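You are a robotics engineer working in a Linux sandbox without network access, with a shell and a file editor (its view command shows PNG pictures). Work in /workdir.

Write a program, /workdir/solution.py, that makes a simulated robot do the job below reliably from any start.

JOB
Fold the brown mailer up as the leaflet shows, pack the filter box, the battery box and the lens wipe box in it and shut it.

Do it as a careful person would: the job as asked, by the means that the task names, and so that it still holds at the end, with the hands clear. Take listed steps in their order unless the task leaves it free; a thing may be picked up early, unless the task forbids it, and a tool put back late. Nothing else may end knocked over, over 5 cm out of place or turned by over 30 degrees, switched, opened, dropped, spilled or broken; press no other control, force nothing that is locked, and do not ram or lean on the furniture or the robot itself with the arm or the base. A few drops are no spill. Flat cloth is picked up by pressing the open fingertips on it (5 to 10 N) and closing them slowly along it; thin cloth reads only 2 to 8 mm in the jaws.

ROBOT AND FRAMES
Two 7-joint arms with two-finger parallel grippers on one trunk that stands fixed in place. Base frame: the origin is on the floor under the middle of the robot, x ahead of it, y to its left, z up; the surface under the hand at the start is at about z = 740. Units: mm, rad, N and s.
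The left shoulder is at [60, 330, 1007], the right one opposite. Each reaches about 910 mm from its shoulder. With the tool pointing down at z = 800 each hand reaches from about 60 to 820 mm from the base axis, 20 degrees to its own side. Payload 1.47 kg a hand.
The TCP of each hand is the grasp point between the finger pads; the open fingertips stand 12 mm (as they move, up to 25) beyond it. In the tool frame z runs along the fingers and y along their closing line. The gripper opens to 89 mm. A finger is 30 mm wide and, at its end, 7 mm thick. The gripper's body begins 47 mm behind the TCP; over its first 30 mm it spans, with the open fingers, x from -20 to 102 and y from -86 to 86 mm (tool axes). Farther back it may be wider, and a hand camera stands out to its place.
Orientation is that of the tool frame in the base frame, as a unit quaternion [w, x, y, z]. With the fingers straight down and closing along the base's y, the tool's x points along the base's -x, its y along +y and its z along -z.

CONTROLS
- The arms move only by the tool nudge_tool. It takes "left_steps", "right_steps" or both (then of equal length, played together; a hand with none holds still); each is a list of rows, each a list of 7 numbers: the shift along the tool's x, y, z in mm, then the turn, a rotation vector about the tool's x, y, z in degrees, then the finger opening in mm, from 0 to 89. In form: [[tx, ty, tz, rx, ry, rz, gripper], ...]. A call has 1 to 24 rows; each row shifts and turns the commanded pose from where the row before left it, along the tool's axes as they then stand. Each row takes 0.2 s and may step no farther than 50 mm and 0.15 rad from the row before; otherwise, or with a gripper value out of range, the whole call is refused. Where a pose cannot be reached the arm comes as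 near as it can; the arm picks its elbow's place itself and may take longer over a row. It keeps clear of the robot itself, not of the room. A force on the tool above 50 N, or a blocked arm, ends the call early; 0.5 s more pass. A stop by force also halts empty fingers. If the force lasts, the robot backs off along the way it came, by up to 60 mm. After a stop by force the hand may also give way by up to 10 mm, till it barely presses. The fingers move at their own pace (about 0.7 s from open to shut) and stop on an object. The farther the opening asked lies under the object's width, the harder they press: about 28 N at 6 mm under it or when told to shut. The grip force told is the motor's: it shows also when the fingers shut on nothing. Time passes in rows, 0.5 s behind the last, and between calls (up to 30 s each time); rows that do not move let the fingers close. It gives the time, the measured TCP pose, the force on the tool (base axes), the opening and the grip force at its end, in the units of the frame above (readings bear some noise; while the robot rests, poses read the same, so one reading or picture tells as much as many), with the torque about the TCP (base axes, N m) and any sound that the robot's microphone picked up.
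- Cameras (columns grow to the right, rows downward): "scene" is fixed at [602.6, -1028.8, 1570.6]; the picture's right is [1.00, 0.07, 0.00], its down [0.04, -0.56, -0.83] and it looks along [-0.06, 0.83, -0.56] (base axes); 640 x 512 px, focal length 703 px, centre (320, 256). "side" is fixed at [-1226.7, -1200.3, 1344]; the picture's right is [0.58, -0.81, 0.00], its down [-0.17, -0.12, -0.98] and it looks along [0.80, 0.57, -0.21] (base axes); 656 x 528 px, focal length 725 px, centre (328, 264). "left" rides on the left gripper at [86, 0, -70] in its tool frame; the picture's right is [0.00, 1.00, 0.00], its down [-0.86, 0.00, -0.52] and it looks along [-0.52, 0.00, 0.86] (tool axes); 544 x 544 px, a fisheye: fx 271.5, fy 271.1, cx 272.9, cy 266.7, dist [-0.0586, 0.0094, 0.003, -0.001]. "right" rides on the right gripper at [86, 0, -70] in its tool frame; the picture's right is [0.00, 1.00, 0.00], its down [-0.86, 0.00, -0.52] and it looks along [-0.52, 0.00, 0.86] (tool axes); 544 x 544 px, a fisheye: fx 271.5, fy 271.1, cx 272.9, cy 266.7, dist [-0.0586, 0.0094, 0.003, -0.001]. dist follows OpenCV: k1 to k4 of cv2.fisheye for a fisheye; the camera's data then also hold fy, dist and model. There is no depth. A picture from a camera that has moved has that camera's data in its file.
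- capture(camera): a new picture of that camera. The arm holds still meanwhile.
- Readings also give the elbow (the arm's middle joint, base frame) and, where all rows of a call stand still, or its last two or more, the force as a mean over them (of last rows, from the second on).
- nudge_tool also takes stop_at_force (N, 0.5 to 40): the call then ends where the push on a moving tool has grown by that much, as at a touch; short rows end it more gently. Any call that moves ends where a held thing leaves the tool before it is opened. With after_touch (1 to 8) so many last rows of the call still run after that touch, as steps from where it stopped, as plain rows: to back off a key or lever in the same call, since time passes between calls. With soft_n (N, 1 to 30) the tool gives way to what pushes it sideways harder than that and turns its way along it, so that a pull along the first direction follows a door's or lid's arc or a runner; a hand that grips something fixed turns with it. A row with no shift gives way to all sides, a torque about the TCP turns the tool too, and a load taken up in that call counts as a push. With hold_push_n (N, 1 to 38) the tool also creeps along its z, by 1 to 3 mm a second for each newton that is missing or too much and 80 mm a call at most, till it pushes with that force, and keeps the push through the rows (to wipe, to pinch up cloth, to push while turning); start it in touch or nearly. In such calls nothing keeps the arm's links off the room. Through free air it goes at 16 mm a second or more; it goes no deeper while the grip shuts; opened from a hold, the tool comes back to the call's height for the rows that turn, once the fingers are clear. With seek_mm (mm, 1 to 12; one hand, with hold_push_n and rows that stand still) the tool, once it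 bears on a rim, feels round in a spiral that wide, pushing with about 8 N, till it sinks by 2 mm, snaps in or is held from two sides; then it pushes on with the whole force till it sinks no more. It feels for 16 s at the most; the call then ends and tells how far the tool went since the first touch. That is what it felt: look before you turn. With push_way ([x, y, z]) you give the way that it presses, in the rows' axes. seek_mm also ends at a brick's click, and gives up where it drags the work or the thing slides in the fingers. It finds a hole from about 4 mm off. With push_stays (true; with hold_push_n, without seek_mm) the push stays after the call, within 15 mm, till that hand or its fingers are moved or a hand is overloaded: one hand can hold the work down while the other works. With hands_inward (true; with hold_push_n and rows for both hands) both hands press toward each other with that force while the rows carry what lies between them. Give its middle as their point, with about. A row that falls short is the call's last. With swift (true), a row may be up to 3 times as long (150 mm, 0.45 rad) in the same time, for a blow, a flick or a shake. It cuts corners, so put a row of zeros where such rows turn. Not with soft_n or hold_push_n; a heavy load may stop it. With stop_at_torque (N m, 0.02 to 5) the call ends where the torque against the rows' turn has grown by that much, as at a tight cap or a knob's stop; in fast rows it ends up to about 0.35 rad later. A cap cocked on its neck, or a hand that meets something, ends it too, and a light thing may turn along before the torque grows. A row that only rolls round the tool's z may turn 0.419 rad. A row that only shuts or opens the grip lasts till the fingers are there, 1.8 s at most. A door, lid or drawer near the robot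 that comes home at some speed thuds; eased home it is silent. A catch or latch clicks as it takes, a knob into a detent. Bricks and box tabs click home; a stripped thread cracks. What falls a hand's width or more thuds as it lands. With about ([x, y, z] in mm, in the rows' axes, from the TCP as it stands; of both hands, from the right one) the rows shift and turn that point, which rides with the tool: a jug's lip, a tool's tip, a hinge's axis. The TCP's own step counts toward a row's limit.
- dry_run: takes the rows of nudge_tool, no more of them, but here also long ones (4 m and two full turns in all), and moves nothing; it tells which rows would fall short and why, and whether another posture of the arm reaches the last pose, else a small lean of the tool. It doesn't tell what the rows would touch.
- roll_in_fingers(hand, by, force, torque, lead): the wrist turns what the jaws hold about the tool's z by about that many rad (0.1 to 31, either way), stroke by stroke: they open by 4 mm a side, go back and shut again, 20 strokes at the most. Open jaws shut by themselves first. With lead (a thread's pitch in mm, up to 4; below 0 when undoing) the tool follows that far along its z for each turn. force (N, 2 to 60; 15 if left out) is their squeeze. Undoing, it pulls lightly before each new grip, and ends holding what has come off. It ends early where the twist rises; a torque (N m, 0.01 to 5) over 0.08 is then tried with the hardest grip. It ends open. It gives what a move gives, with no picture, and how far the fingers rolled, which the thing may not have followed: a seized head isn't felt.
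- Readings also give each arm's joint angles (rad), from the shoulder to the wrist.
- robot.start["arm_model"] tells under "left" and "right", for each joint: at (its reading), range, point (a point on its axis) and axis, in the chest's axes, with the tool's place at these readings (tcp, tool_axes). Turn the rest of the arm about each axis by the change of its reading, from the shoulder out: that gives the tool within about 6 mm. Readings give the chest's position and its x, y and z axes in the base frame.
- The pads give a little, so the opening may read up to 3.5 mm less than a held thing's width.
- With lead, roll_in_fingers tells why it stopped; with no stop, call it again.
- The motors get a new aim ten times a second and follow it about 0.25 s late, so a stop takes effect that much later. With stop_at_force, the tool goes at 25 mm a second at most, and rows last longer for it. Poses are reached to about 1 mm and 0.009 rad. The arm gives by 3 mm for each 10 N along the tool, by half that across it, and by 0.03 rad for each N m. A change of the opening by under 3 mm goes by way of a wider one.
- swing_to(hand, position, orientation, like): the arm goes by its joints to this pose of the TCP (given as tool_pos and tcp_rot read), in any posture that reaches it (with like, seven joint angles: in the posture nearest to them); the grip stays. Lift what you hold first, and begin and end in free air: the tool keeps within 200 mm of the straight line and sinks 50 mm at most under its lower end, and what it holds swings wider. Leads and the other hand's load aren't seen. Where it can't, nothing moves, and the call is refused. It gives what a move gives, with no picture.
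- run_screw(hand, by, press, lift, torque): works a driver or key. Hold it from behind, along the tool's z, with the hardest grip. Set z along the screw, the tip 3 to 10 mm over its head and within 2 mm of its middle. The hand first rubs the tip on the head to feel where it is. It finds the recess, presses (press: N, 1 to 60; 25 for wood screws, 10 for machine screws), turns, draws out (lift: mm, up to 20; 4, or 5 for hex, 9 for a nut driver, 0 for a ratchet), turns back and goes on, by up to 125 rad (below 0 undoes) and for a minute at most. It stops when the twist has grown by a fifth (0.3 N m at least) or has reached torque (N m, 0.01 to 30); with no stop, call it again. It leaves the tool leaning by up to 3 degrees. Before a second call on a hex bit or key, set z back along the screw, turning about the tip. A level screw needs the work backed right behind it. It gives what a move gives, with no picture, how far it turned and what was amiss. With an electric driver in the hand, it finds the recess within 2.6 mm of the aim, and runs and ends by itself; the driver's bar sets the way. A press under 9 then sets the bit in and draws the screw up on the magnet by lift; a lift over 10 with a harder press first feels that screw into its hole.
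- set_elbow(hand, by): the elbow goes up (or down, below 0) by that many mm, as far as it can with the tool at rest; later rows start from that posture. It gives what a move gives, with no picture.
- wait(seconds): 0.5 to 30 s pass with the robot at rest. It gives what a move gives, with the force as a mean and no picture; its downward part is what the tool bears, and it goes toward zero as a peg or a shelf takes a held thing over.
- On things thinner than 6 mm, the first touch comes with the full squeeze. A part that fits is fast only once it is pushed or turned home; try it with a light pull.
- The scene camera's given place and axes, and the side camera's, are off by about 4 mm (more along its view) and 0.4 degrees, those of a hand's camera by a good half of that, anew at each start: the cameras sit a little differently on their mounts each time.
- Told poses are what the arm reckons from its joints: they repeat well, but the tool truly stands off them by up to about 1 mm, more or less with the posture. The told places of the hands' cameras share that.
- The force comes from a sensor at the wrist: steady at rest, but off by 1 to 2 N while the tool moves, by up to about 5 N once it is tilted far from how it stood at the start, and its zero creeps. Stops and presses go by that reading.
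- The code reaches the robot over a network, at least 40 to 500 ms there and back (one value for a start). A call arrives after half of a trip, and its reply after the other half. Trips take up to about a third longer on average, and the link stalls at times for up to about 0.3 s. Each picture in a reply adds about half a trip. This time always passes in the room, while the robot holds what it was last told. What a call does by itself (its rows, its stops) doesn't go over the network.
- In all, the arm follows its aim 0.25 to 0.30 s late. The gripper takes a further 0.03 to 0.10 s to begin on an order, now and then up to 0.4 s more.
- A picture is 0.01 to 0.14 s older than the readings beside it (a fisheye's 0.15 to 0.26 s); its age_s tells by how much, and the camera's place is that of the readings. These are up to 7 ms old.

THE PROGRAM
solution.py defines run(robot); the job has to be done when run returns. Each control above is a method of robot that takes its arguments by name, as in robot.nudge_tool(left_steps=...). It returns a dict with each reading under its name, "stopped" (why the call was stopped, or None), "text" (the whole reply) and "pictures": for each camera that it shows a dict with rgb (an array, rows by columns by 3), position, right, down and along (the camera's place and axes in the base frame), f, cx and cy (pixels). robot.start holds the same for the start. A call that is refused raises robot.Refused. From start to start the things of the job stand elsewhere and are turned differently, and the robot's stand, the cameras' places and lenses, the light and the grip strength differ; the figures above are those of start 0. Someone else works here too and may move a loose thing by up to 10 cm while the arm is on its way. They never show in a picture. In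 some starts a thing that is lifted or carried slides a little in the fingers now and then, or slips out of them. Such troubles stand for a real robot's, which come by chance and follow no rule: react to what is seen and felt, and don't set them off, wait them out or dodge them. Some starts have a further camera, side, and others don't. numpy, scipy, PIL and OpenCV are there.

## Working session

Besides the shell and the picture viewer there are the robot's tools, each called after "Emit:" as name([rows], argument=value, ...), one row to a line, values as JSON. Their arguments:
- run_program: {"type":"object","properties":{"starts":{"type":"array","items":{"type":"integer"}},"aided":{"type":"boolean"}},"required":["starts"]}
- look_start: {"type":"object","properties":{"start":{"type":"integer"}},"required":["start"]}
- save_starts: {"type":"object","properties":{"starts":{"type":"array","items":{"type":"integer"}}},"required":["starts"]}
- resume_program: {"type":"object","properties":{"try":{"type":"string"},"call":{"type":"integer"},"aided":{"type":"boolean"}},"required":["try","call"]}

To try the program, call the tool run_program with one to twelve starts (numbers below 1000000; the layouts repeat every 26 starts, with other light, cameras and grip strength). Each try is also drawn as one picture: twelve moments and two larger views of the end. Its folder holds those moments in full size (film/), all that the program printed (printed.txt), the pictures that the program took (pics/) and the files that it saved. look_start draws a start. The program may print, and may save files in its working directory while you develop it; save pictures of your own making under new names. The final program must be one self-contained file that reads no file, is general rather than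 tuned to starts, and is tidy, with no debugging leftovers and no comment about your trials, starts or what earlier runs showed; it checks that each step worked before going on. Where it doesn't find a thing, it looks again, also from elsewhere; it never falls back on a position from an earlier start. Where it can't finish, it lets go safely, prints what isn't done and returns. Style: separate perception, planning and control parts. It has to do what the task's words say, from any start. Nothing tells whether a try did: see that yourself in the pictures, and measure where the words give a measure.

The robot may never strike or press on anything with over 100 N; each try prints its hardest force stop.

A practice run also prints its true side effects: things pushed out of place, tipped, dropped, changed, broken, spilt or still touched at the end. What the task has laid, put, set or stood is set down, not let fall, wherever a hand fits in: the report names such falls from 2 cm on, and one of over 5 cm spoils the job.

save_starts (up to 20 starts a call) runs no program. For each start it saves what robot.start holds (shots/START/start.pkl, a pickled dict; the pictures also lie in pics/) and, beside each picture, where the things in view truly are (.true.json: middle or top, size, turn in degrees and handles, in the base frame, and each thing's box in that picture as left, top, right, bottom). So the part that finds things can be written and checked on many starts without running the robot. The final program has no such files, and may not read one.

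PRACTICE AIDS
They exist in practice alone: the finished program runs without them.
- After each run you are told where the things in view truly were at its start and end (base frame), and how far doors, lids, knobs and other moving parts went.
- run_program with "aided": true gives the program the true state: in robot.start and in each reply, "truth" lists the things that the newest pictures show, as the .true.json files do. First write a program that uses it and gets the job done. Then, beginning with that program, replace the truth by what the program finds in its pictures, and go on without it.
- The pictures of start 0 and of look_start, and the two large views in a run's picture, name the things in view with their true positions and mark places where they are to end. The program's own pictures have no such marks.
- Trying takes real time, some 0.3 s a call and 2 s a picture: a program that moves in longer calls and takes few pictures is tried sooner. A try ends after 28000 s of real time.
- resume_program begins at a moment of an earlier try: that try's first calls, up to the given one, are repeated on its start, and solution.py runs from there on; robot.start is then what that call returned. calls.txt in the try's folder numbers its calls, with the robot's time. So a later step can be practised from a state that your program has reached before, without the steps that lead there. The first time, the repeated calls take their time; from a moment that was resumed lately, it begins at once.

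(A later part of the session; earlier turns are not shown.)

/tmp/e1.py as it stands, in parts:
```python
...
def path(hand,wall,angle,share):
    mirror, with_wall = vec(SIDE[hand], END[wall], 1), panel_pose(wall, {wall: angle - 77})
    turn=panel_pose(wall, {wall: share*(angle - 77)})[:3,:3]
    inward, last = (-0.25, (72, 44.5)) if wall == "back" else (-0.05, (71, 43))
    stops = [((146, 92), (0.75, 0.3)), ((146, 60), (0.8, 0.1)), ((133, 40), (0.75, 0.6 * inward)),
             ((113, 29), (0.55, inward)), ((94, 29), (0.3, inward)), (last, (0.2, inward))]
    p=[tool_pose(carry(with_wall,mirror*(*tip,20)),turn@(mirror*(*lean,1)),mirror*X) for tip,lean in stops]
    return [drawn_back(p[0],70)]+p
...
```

View /tmp/m_packed.png

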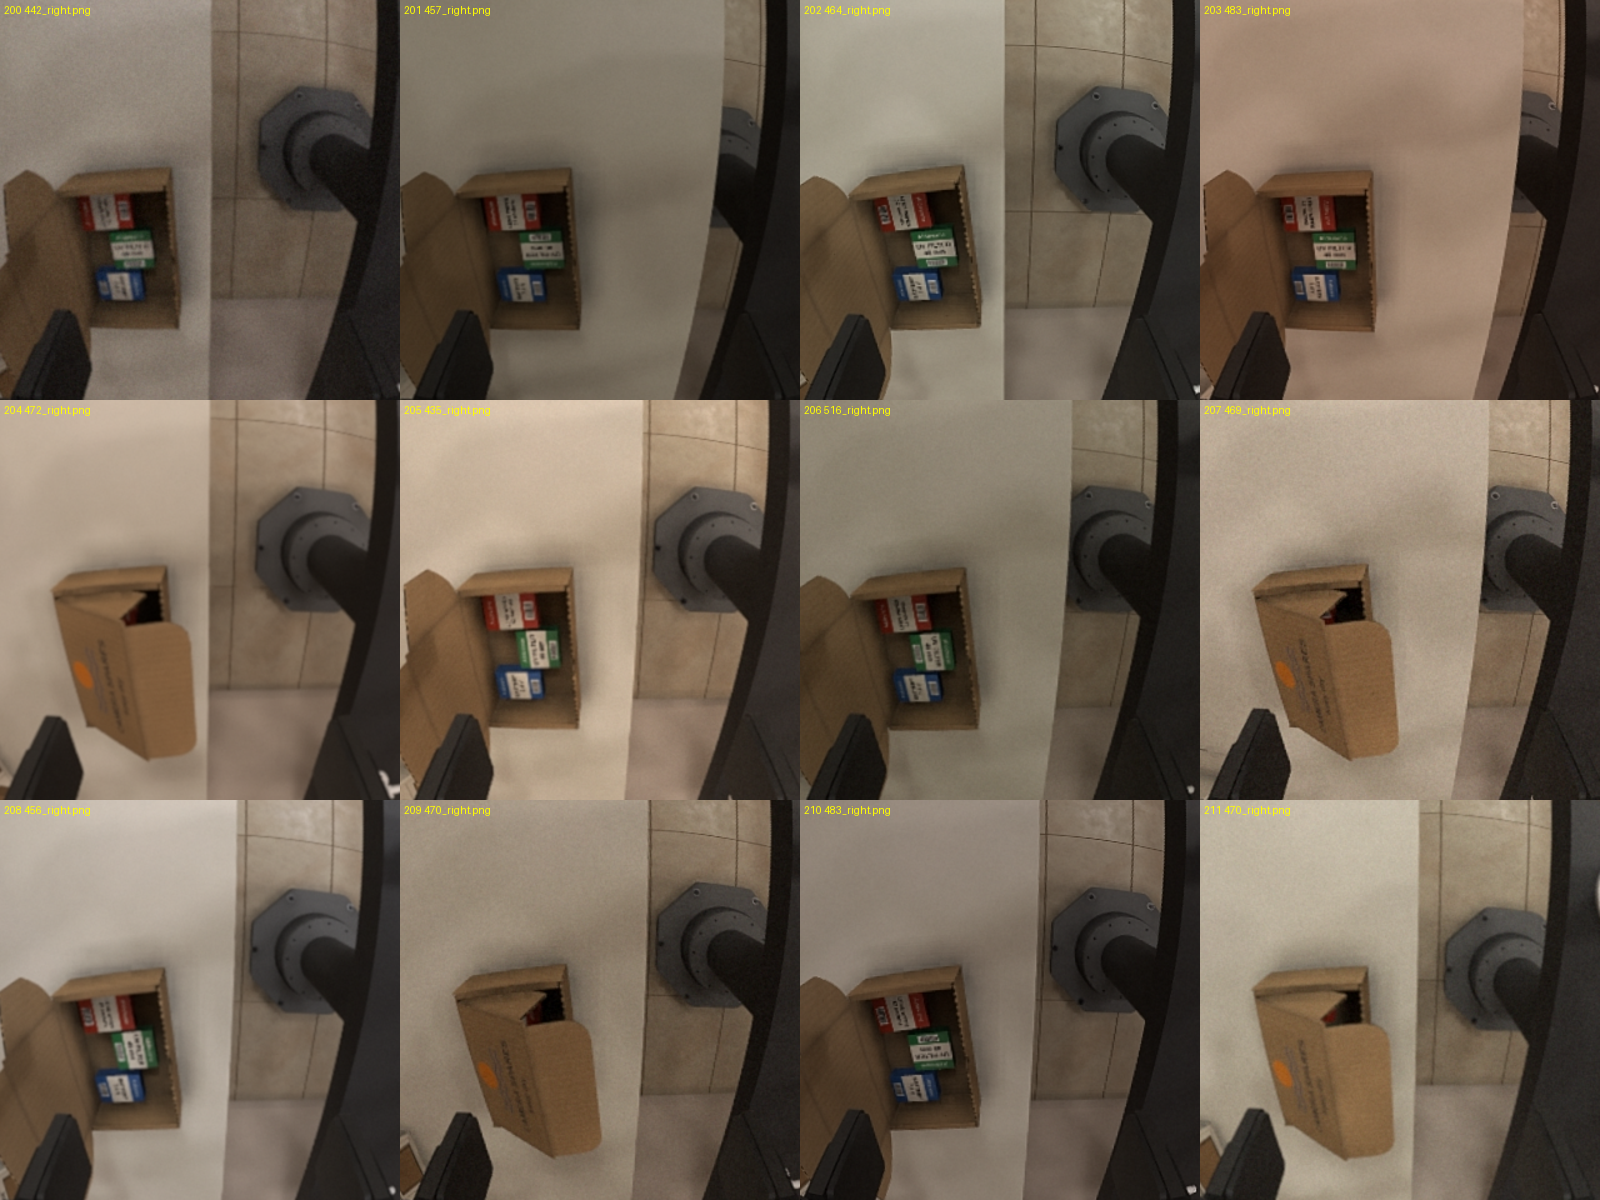

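View /tmp/m_end.png

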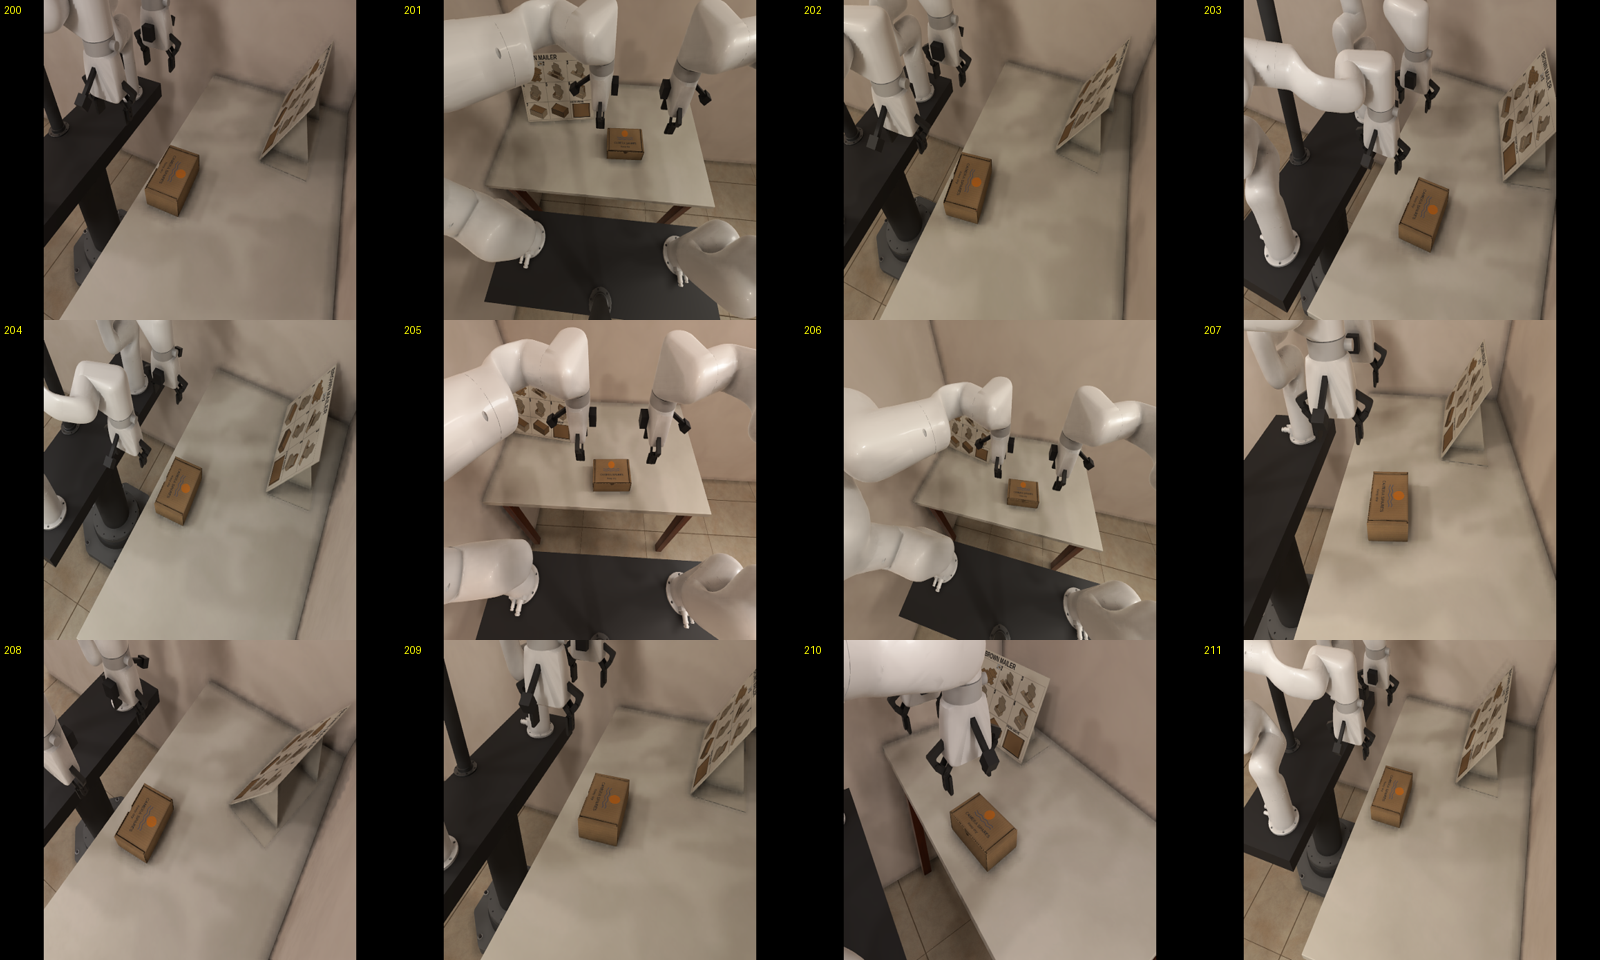

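```bash
cd /workdir && sed -n 700,1200p solution.py
```

```text
    side = -SIDE[hand] * Y
    return tool_pose(vec(x, middle, TABLE_TOP + CRUISE - 20) + out * side, Z, -side if outward else side, OPEN)


# The blank is slid between two shut fingertips that stand in opposite inside corners of its outline.
CAGES = [(vec(side * 159.5, 77.5, 0), vec(-side * 159.5, -77.5, 0)) for side in (1, -1)]
CAGES += [(vec(side * 95.0, 252.0, 0), vec(-side * 159.5, -77.5, 0)) for side in (1, -1)]
BLANK = np.vstack([prism.faces[0][::3] for prism in PANEL_PRISMS.values()])
# What the hands need beside the blank while they fold it.
ELBOW_ROOM = np.vstack([Area(150, 331, -130, 131).points(0, 20).reshape(-1, 3),
                        Area(-290, -189, -60, 61).points(0, 20).reshape(-1, 3)])
ITEM_RADIUS = 42.0
REACH = 700.0


def spread_out(places, points):
    """Points of the blank, for each of its places (x, y, yaw)."""
    turns = np.exp(1j * np.radians(places[:, 2:]))
    flat = (points[:, 0] + 1j * points[:, 1]) * turns + places[:, :1] + 1j * places[:, 1:2]
    return np.dstack([flat.real, flat.imag])


def place_of(frame):
    return vec(*frame[:2, 3], yaw_of(frame))


def nearest(points, item):
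    return np.linalg.norm(points - item.frame[:2, 3], axis=-1).min() - ITEM_RADIUS


def work_place(room, items):
    """Where to fold the blank: square before the robot, on the table and clear of the leaflet."""
    def cost(place):
        crowded = max(0.0, 25 - TABLE.look_up(room.leaflet, spread_out(place[None], BLANK)).min())
        needed = spread_out(place[None], np.vstack([BLANK, ELBOW_ROOM]))
        return (20 * crowded + abs(place[0] - 500) + abs(place[1] + 20)
                + 25 * sum(nearest(needed, item) < 15 for item in items.values()))
    closest = max(465.0, room.edge + 108)
    places = [vec(x, y, -90) for x in np.arange(closest, max(closest, 530) + 1, 10) for y in range(-120, 11, 10)]
    return min(places, key=cost)


def cage_slack(room, shoulders, places, cage):
    """For each step between the blank's places, the margin by which both hands can stand in these corners."""
    tips = spread_out(places, np.array(cage))
    tips = np.take_along_axis(tips, np.argsort(-tips[:, :, 1:], axis=1), axis=1)
    span = tips[:, 0] - tips[:, 1]
    slack = np.min([(2.3 * span[:, 1] - np.abs(span[:, 0])) / 4, tips[..., 0].min(axis=1) - room.edge - 6,
                    REACH + 15 - np.linalg.norm(tips - shoulders, axis=2).max(axis=1),
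                    TABLE.look_up(room.leaflet, tips).min(axis=1) - 35], axis=0)
    return np.minimum(slack[:-1], slack[1:])


def between(stops):
    """Places of the blank at short steps through these ones."""
    places = [stops[0][None]]
    for begin, end in zip(stops, stops[1:]):
        count = math.ceil(max(np.linalg.norm((end - begin)[:2]) / 15, abs(end - begin)[2] / 4))
        places.append(np.linspace(begin, end, count + 1)[1:])
    return np.vstack(places)


def slide_route(room, shoulders, begin, goal, items):
    """The blank's places on its way to the goal."""
    turn = wrap(goal[2] - begin[2])
    first = spread_out(begin[None], BLANK)[0]
    margin = min(15.0, TABLE.look_up(room.leaflet, first).min() - 3)

    def cost(places):
        swept = spread_out(places, BLANK)
        middle = spread_out(places, vec(0, 45, 0)[None])[:, 0]
        slack = np.max([cage_slack(room, shoulders, places, cage) for cage in CAGES], axis=0)
        faults = (max(0.0, margin - TABLE.look_up(room.leaflet, swept).min())
                  + max(0.0, swept[..., 1].max() - max(LEFT_LIMIT, first[:, 1].max()))
                  + max(0.0, min(220.0, first[:, 0].min()) - swept[..., 0].min())
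                  + max(0.0, room.edge + 50 - middle[:, 0].min())
                  + 30 * np.sum(slack < 0))
        return (20 * faults + len(places) + np.sum(np.maximum(0, 15 - slack))
                + 15 * sum(nearest(swept, item) < 12 for item in items.values()))
    end = vec(*goal[:2], begin[2] + turn)
    routes = [between([begin, end])]
    for x in np.arange(room.edge + 80, 661, 20):
        for y in range(-220, 161, 30):
            routes += [between([begin, vec(x, y, begin[2] + early * turn), vec(x, y, end[2] - early * turn), end])
                       for early in (0.0, 0.5)]
    return min(routes, key=cost)


def first_stretch(room, shoulders, route):
    """The corners by which the blank is taken first, and the part of the route up to where others take over."""
    slacks = np.array([cage_slack(room, shoulders, route, cage) for cage in CAGES])
    runs = [int(np.argmin(np.r_[slack > 0, False])) for slack in slacks]
    best = int(np.argmax(runs))
    steps = runs[best]
    if 0 < steps < len(route) - 1:
        onward = np.delete(slacks, best, axis=0).max(axis=0)
        steps = max(range(1, steps + 1), key=lambda k: min(onward[k:steps + 1].min(), 12.0) + 0.5 * k)
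    return CAGES[best], route[:steps + 1]


def caging_path(corner, camera, route, height):
    """A shut finger closes in on a corner of the blank, goes along with it and leaves it."""
    def at(place, play):
        return on_table(*place) @ tool_pose(corner + np.sign(corner) * play + height * Z, Z, camera), 0.0
    return [at(route[0], 10.0)] + [at(place, 2.0) for place in route] + [at(route[-1], 8.0)]


def needed_space(route):
    """Points of the table that have to be free for sliding the blank along a route and folding it at the end."""
    with_fingers = np.vstack([BLANK, *(1.1 * np.array(cage) for cage in CAGES[:2])])
    return np.vstack([spread_out(route, with_fingers).reshape(-1, 2), spread_out(route[-1:], ELBOW_ROOM)[0]])


def spare_place(room, shoulder, needed, item, others):
    """A place for an item that is in the way, or None."""
    taken = np.zeros(room.within.shape, np.float32)
    cells = np.round((needed - (TABLE.x0, TABLE.y0)) / GRAIN).astype(int)
    taken[tuple(np.clip(cells, 0, np.array(taken.shape) - 1).T)] = 1
    points = TABLE.points()[..., :2]
    reach = np.linalg.norm(points - shoulder, axis=2)
    cost = (np.linalg.norm(points - item.frame[:2, 3], axis=2) + 10 * np.maximum(0, ITEM_RADIUS + 40 - distances(taken))
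            + 10 * np.maximum(0, 90 - room.leaflet) + 3 * np.maximum(0, reach - 600))
    good = (distances(taken) > ITEM_RADIUS + 22) & (room.within > 45) & (reach > 280) & (reach < REACH - 20)
    for other in others:
        good &= np.linalg.norm(points - other.frame[:2, 3], axis=2) > 105
    return points[good][np.argmin(cost[good])] if good.any() else None


class Crease:
    """A crease seen along its axis: places and tool poses at a radius and an angle from it."""

    def __init__(self, name, folds=None, along=0.0):
        self.name = name
        parent, point, axis, outline = PANELS[name]
        out = np.cross(Z, axis)
        self.reach = max((vec(*corner, 0) - vec(*point, 0)) @ out for corner in outline)
        m = panel_pose(parent, folds or {})
        self.point = carry(m, vec(*point, MID) + along * np.abs(axis))
        self.axis, self.out, self.up = (m[:3, :3] @ v for v in (axis, out, Z))

    def heading(self, angle):
        return cos(angle) * self.out + sin(angle) * self.up

    def at(self, radius, angle):
        return self.point + radius * self.heading(angle)

    def tool(self, tip, angle, camera, opening):
        return tool_pose(tip, self.heading(angle), camera, opening), opening

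    def finger(self, tip, angle, camera, opening):
        """The tool with the pad of its outer finger ending at tip."""
        return self.tool(tip + self.heading(angle + 90) * opening / 2, angle, camera, opening)


LIFT_OPENING = 40.0
LIFT_LEAN = 82.0
OVERLAP = 19.0


def lifting_path(crease, camera, drop):
    """Raises a flat panel by the friction of a pad that bears on its edge, and lets it spring back."""
    stops = [(-5, 5), (-5, 15), (-4.5, 30), (-4, 45), (-3.5, 60), (-3, 72), (-2, 55), (10, 42)]
    return [crease.finger(crease.at(crease.reach + r, a) - drop * Z, LIFT_LEAN, camera, LIFT_OPENING)
            for r, a in stops]


def shovel_path(crease, camera, lean):
    """Gets the outer finger under a slightly raised panel and takes it up until both lie parallel."""
    def under(angle, depth, gap):
        edge = crease.at(crease.reach, angle) - gap * crease.heading(lean + 90)
        return crease.finger(edge - depth * crease.heading(lean), lean, camera, LIFT_OPENING)
    return [under(33, -10, 13), under(33, OVERLAP - 3, 11), under(35, OVERLAP, 0),
            under((35 + lean) / 2, OVERLAP, 0), under(lean, OVERLAP, 0)]


def ear_grasp(wall, wall_angle, ear_angle, opening=0.0):
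    """The right hand on a wall's right ear, slanted so that it keeps off the table."""
    end, ear = END[wall], f"right {wall} ear"
    flat = tool_pose(vec(EAR_X + 36, end * (FLOOR_Y + 32), MID), vec(cos(29), end * sin(29), 0), end * Y, opening)
    return panel_pose(ear, {wall: wall_angle, ear: ear_angle}) @ flat, opening


def wall_path(wall):
    """Overbends a wall by its ear, which has to lie flat by the time the wall is upright."""
    up = [(angle, ramp(angle, (0, 90), (60, 0))) for angle in (10, 20, 30, 45, 60, 75, 90, 105, 120, 138)]
    down = [(115, 0), (90, 0), (82, 12)]
    return [ear_grasp(wall, *angles) for angles in up], [ear_grasp(wall, *angles) for angles in down]


def ear_path(hand, wall, angle):
    """Sweeps an ear of a wall that stands at this angle inward, low down and from under the lid's wing.

    It is bent so far that it springs back to square, for one that stands out wedges the side wall down.
    The tool leans with the wall, but not out over the back wall, where the arm's reach ends."""
    mirror, with_wall = vec(SIDE[hand], END[wall], 1), panel_pose(wall, {wall: angle - 77})
    leaning = with_wall[:3, :3] if wall == "front" or angle > 77 else np.eye(3)
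    inward, last = (-0.25, (72, 44.5)) if wall == "back" else (-0.05, (71, 43))
    stops = [((146, 92), (0.75, 0.3)), ((146, 60), (0.8, 0.1)), ((133, 40), (0.75, 0.6 * inward)),
             ((113, 29), (0.55, inward)), ((94, 29), (0.3, inward)), (last, (0.2, inward))]
    path = [(tool_pose(carry(with_wall, mirror * (*tip, 20)), leaning @ (mirror * (*lean, 1)), mirror * X), 0.0)
            for tip, lean in stops]
    return [(drawn_back(path[0][0], 70), 0.0)] + path, path[-2:-5:-1]


def squaring_path(hand):
    """A finger on the top edge of each ear draws the front and the back wall upright."""
    side = SIDE[hand]
    stops = [(100, 66), (68, 66), (63, 58), (60, 50), (57, 42), (54, 34), (51, 28), (38, 28)]
    return [(tool_pose(vec(side * 98, 0, z), vec(0, -0.06, 1), side * X, opening), opening) for z, opening in stops]


def roll_folds(hand, outer, top, inner):
    return {f"{hand} outer": outer, f"{hand} top": top, f"{hand} inner": inner}


def inner_grasp(hand, outer, inner, opening=0.0, depth=OVERLAP):
    """A hand on the free edge of its side's inner wall."""
    side = SIDE[hand]
    flat = tool_pose(vec(side * (INNER_END - depth), 0, MID), side * X, Y, opening)
    return panel_pose(f"{hand} inner", roll_folds(hand, outer, 8, inner)) @ flat, opening


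def side_path(hand):
    """Stands an outer wall up by its inner wall, which has risen into the fingers as they took it."""
    up = [(15, 54), (30, 41), (45, 28), (60, 16), (72, 7), (82, 0)]
    return ([inner_grasp(hand, *angles, depth=OVERLAP + 7) for angles in stops] for stops in (up, [(65, 14), (48, 28)]))


# The TCP's height when the palm of a straddling hand is just over the wall.
PALM_DOWN = 44.0


def straddle(hand, inner, outer, height, tilt=30.0, drop=0.0):
    """The tool over a side wall: its pads this far out, the inner one this high and the outer one lower by drop.

    It leans to the front, so that its palm can press on the wall."""
    side, opening = SIDE[hand], math.hypot(outer - inner, drop)
    tip = vec(side * (inner + outer) / 2, 12, height - drop / 2 + 15 * sin(tilt))
    back = cos(tilt) * vec(side * drop, 0, outer - inner) / opening - sin(tilt) * Y
    return tool_pose(tip, back, -Y, opening), opening


def roll_path(hand, folds):
    """One finger pushes the inner wall over, the other backs the outer wall, and they close on both."""
    if folds[f"{hand} top"] + folds[f"{hand} inner"] < 65:
        edge = carry(panel_pose(f"{hand} inner", folds), vec(SIDE[hand] * INNER_END, 0, MID))
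        out, low = max(228.0, abs(edge[0]) + 25), min(85.0, edge[2] - 18)
        over = [(out, out + 60, 135, 0), (out, out + 60, low, 0), (180, 240, (low + 85) / 2, 0), (150, 210, 85, 0),
                (100, 160, 88, 10), (62, 125, 86, 20), (55, 125, 73), (55.5, 120, 65), (57, 110, 58)]
    else:
        over = [(110, 175, 140, 15, 30), (110, 175, 100, 15, 30), (105, 165, 76, 15, 32), (80, 130, 74, 20, 26),
                (60, 107, 72, 25, 20), (56, 103, 64, 30, 10), (57, 102, 58, 30, 3)]
    over += [(60, 101, 51), (64, 100, 45)]
    down = [(68, 100, 40), (72, 100, 35), (76, 100, 30), (80, 100, 26), (85, 100, 24), (90, 100, 23)]
    return [straddle(hand, *stop) for stop in over], [straddle(hand, *stop) for stop in down]


def unroll_path(hand):
    """Lets a wall that has not locked spring open until it leaves the fingers."""
    stops = [(80, 102, 25), (68, 102, 40), (60, 104, 51), (55, 112, 58), (50, 125, 68), (48, 137, 86)]
    return [straddle(hand, *stop) for stop in stops]


def wall_hold(wall):
    """The shut fingers on the front or the back wall while that lies flat."""
    return resting(tool_pose(vec(-20, END[wall] * (FLOOR_Y + 22), CARD), Z, -X))


def floor_hold(hand):
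    """The shut fingers on the floor, out of the way of the other hand's work."""
    side = SIDE[hand]
    return resting(tool_pose(vec(side * 34, -9, CARD), vec(side * sin(5), -0.03, 1), -Y))


def rim_hold(hand):
    """The shut fingers on the back part of a side wall, leaning away from the lid."""
    side = SIDE[hand]
    return tool_pose(vec(side * 108.2, 36, RIM - 2.7), vec(side * sin(18), 0, cos(18)), side * X)


# The lid's angle at which the side walls keep the wings in.
HANDOVER = 46.0


def lid_folds(lid, **more):
    return {"front": 90, "back": 90, "lid": lid, **more}


def wing_grasp(hand, lid, wing, opening=0.0):
    """A hand on its side's wing of the lid, from above."""
    side, name = SIDE[hand], f"{hand} wing"
    flat = tool_pose(vec(side * (WING_X + 30), LID_Y + 85, MID), vec(side * sin(13), cos(13), 0), -side * X, opening)
    return panel_pose(name, {**lid_folds(lid), name: wing}) @ flat, opening


def wing_path(hand, lid, wing):
    """Turns a wing in, and lowers the lid by it until the side wall keeps it in."""
    grasp, opening = wing_grasp(hand, lid, wing, 44)
    stops = [(0, 15), (0, 30), (0, 45), (0, 60), (0, 75), (0, 88), (0, 98),
             (10, 98), (20, 98), (30, 97), (38, 94), (HANDOVER, 89)]
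    return ([(drawn_back(grasp, 50), opening), (grasp, opening)],
            [wing_grasp(hand, lowered, max(wing, turned)) for lowered, turned in stops])


def tuck_grasp(hand, lid, tuck, opening=0.0):
    """A hand on its end of the tuck flap, from the side."""
    side = SIDE[hand]
    flat = tool_pose(vec(side * 66, TUCK_Y + 40, MID), side * X, -Y, opening)
    return panel_pose("tuck", lid_folds(lid, tuck=tuck)) @ flat, opening


def tuck_path(hand, lid, tuck):
    """Takes the tuck flap from the side, sets the lid's crease by it and then bends it down."""
    grasp, opening = tuck_grasp(hand, lid, tuck, 50)
    lower = [(55, 0), (65, 0), (75, 0), (84, 0)]
    bend = [(74, 10), (65, 25), (58, 40), (54, 55), (52, 70), (52, 81)]
    return ([(drawn_back(grasp, 90), opening), (grasp, opening)],
            *([tuck_grasp(hand, *stop) for stop in stops] for stops in (lower, bend, [(54, 52)])))


def corner_grasp(hand, lid, tuck, on_lid, on_tuck, off=0.0):
    """One fingertip on the lid and one on the tuck flap, this far from the crease between them."""
    folds = lid_folds(lid, tuck=tuck)
    rear = carry(panel_pose("lid", folds), vec(0, TUCK_Y - on_lid, -off))
    front = carry(panel_pose("tuck", folds), vec(0, TUCK_Y + on_tuck, -off))
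    opening = float(np.linalg.norm(front - rear))
    return tool_pose((rear + front) / 2, np.cross(front - rear, X), SIDE[hand] * X, opening), opening


def closing_path(hand):
    """Lowers the lid while the tuck flap is bent in far enough to pass behind the front wall."""
    stops = [(48, 45, 20, 48, 8), (56, 50, 26, 47), (56, 68, 40, 44), (56, 84, 52, 40), (56, 100, 55, 37),
             (57, 114, 55, 33), (64, 114, 55, 33), (72, 113, 55, 27), (78, 90, 52, 16), (84, 50, 48, 8),
             (89, 0, 45, -8)]
    return [corner_grasp(hand, *stop) for stop in stops]


def clamp_path(wall):
    """The shut fingers come down outside the front or the back wall and close in until it stands upright."""
    end = END[wall]
    stops = [(20, 130), (20, 50), (-5, 50), (8, 50), (20, 130), (20, 160)]
    return [(tool_pose(vec(0, end * (FLOOR_Y + MID + 15 + gap), z), vec(0, -0.2 * (wall == "front"), 1), end * Y), 0.0)
            for gap, z in stops]


# How an item is gripped: how far from its middle, how far the tool leans toward its camera, and by which faces.
Grip = namedtuple("Grip", "at tilt lengthwise", defaults=[False])
PLAIN_GRIPS = [Grip(0, 10), Grip(0, -10)]
ALL_GRIPS = [grip._replace(lengthwise=lengthwise) for grip in PLAIN_GRIPS + [Grip(-4, -30), Grip(-8, -50)]
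             for lengthwise in (False, True)]

# Where each item is set down in the mailer, where it is then pushed to, and how it is gripped.
# The square one goes in last, between the others, held by its front end, where the fingers have room.
Slot = namedtuple("Slot", "x y pushed_to grip")
SLOTS = {"lens wipe box": Slot(14, 19, 54.5, Grip(0, 13)), "battery box": Slot(-26, 21, -56.5, Grip(0, 13)),
         "filter box": Slot(-2, -11, None, Grip(-22, 0))}
SKIM, CARRY = 38.0, 84.0


def slot_between(slot, neighbours):
    """The slot fitted to the widest gap between items (size, x, y), as far from the tuck flap as the fingers can go."""
    lefts, rights = zip(*sorted((x - size.width / 2, x + size.width / 2) for size, x, _ in neighbours))
    gap = max(zip((-WING_X, *rights), (*lefts, WING_X)), key=lambda gap: gap[1] - gap[0])
    front = min(y - size.length / 2 for size, _, y in neighbours)
    return slot._replace(x=float(np.clip(np.mean(gap), -18, 18)), y=float(np.clip(front - 18 - slot.grip.at, -16, -6)))


def span(size, grip):
    return size.length if grip.lengthwise else size.width


def item_grasp(size, grip):
    """The tool that grips an item, in the item's frame."""
    tip = vec(0, grip.at, max(3.8, size.height - 20) + 15 * abs(sin(grip.tilt)))
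    tool = tool_pose(tip, vec(0, -sin(grip.tilt), cos(grip.tilt)), -Y, span(size, grip))
    return pose(rotation=spin(Z, 90 * grip.lengthwise)) @ tool


def ways_round(item):
    """The item as it is seen from each side from which it can be taken across its narrow width."""
    turns = range(0, 360, 90 if item.size.width == item.size.length else 180)
    return [item.frame @ pose(rotation=spin(Z, turn)) for turn in turns]


def aside_path(item, place, yaw):
    """An item's poses to another place on the table, where it lies along that heading."""
    there = on_table(*place, yaw_of(item) + wrap(yaw - yaw_of(item), 180))
    return [item, shifted(item, SKIM * Z), shifted(there, SKIM * Z), there]


def staging_place(room, frame, side, others):
    """A place beside the folded mailer from which an item is easily put in."""
    places = [carry(frame, vec(side * x, y, 0))[:2] for x in (230, 290, 350) for y in (-20, 30, -60, 90)]
    return max(places, key=lambda place: min([TABLE.look_up(room.within, place) + 5, 55.0]
                                             + [nearest(place, other) for other in others]))


def carrying_path(frame, slot, item):
    """An item's poses from where it lies, round the upright lid and over the wall, to its slot.

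    It turns so that the hand's camera never points at the arm's own shoulder, where the wrist's range ends."""
    x, y, yaw = place_of(inverse(frame) @ item)
    side = math.copysign(1.0, x)
    yaw = -side * ((50 - side * yaw) % 360 - 50)
    beside, ready = side * max(260.0, abs(x)), -side * 35
    stops = [(x, y, yaw, 0), (x, y, yaw, SKIM), (beside, y, yaw, SKIM), (beside, (y - 25) / 2, (yaw + ready) / 2, SKIM),
             (beside, -25, ready, SKIM), (side * 180, -25, ready, SKIM), (side * 160, -25, ready, CARRY),
             (slot.x, slot.y, 0, CARRY), (slot.x, slot.y, 0, CARD)]
    return [frame @ flat_pose(*stop) for stop in stops]


# Points on the gripper, its camera and the wrist, in the tool's frame.
HALF_HAND = np.array([(0, 86, -45), (104, 16, -62), (114, 16, -88), (-58, 17, -95),
                      (42, 0, -200), (-42, 0, -200), (0, 42, -200)], float)
HAND = np.vstack([HALF_HAND, HALF_HAND * (1, -1, 1)])

# A box that a hand has to keep out of: it stands on the origin of its frame.
Block = namedtuple("Block", "frame half_width half_length height")


def item_block(item):
    return Block(item.frame, item.size.width / 2, item.size.length / 2, item.size.height)


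def mailer_blocks(frame):
    """The folded mailer and its raised lid."""
    return [Block(frame, FLOOR_X + 4, FLOOR_Y + 3, RIM), Block(frame @ pose(FLOOR_Y * Y), WING_END + 3, 9, 250)]


def crowding(room, tools, opening=0.0, blocks=()):
    """How badly a hand at these poses would crowd the leaflet or these blocks."""
    fingers = [(x, side * (opening / 2 + finger_thickness(up)), tip_reach(opening) - up)
               for x in (-15, 0, 15) for side in (1, -1) for up in (0, 20, 45)]
    points = np.vstack([carry(tool, np.vstack([HAND, fingers])) for tool in steps_along(tools, 25.0)])
    leaning = 0.3 * (points[:, 2] - TABLE_TOP)
    worst = 0.2 * max(0.0, 10 - (TABLE.look_up(room.leaflet, points) + leaning).min())
    for frame, *extent in blocks:
        depth = (extent - np.abs(carry(inverse(frame), points))).min(axis=1).max()
        worst = max(worst, 0.7 * (depth + 5))
    return worst


def dragging_path(hand, distance):
    """A hand takes its side wall from above and drags the mailer sideways."""
    def at(moved, z, opening):
        return tool_pose(vec(SIDE[hand] * EAR_X + moved, -20, z), Z, -Y, opening), opening
    return [at(0, 150, 36), at(0, RIM + 10, 36)], at(0, RIM - 16, 10)[0], [at(distance, RIM - 16, 10)[0]]


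def pushing_path(slot, size, x, y, beyond=0.0):
    """The shut fingers slide an item from where it lies in the mailer to the mailer's side."""
    side = math.copysign(1.0, slot.pushed_to)
    behind = side * (size.width / 2 + finger_thickness(size.height - 12))

    def at(middle, z):
        tip = vec(middle - behind, min(y, slot.y), z)
        return resting(tool_pose(tip, vec(0, -sin(slot.grip.tilt), cos(slot.grip.tilt)), -Y)), 0.0
    low, end = CARD + 8, slot.pushed_to + side * beyond
    return ([at(x - 7 * side, CARD + 42)], at(x - 7 * side, low)[0], [at(end, low)],
            [at(end - 8 * side, low), at(end - 8 * side, CARRY)])


def drawing_path(slot, size, x):
    """The fingers take an item that lies at the front wall by its front end, and slide it toward the lid."""
    def at(y, z):
        return pose((x, y, z)) @ item_grasp(size, Grip(0, 0))
    front, back, opening = 19 - FLOOR_Y, slot.y + slot.grip.at, size.width + 14
    return [(at(front, 2 * CARRY), opening), (at(front, CARD + 30), opening)], at(front, CARD), [(at(back, CARD), None)]


# ---------------------------------------------------------------------------
# Control
# ---------------------------------------------------------------------------

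SLIPPED = "left the tool"
FELL_SHORT = "out of reach"


class Body:
    """The two arms: their readings, and moves given as tool poses in the base frame."""

    def __init__(self, robot):
        self.robot = robot
        self.reading = robot.start
        self.clicks = 0
        self.pressed = {}
        self.arms = {hand: Arm(robot.start, hand) for hand in HANDS}
        self.aim = {hand: self.pose(hand) for hand in HANDS}
        self.opening = {hand: min(OPEN, self.width(hand)) for hand in HANDS}

    def pose(self, hand):
        w, x, y, z = self.reading[hand + "_tcp_rot"]
        return pose(self.reading[hand + "_tool_pos"], Rotation.from_quat([x, y, z, w]).as_matrix())

    def joints(self, hand):
        return np.array(self.reading[hand + "_joint angles"], float)

    def force(self, hand):
        return np.array(self.reading[hand + "_force"], float)

    def width(self, hand):
```

```bash
cd /workdir && cat > /tmp/mont2.py <<'E'
import sys,glob,os
from PIL import Image,ImageDraw
ds=[f'runs/092_start{s}' for s in (204,207,209,211)]
W=Image.new('RGB',(4*360,4*360))
for i,d in enumerate(ds):
    ps=sorted(glob.glob(d+'/pics/*_right.png'))
    for j,p in enumerate(ps[-4:]):
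        im=Image.open(p).crop((110,100,430,420)).resize((360,360))
        ImageDraw.Draw(im).text((4,4),d[-3:]+' '+os.path.basename(p),fill=(255,255,0))
        W.paste(im,(360*j,360*i))
W.save('/tmp/m2.png')
E
python3 /tmp/mont2.py
```

```text
(no output)
```

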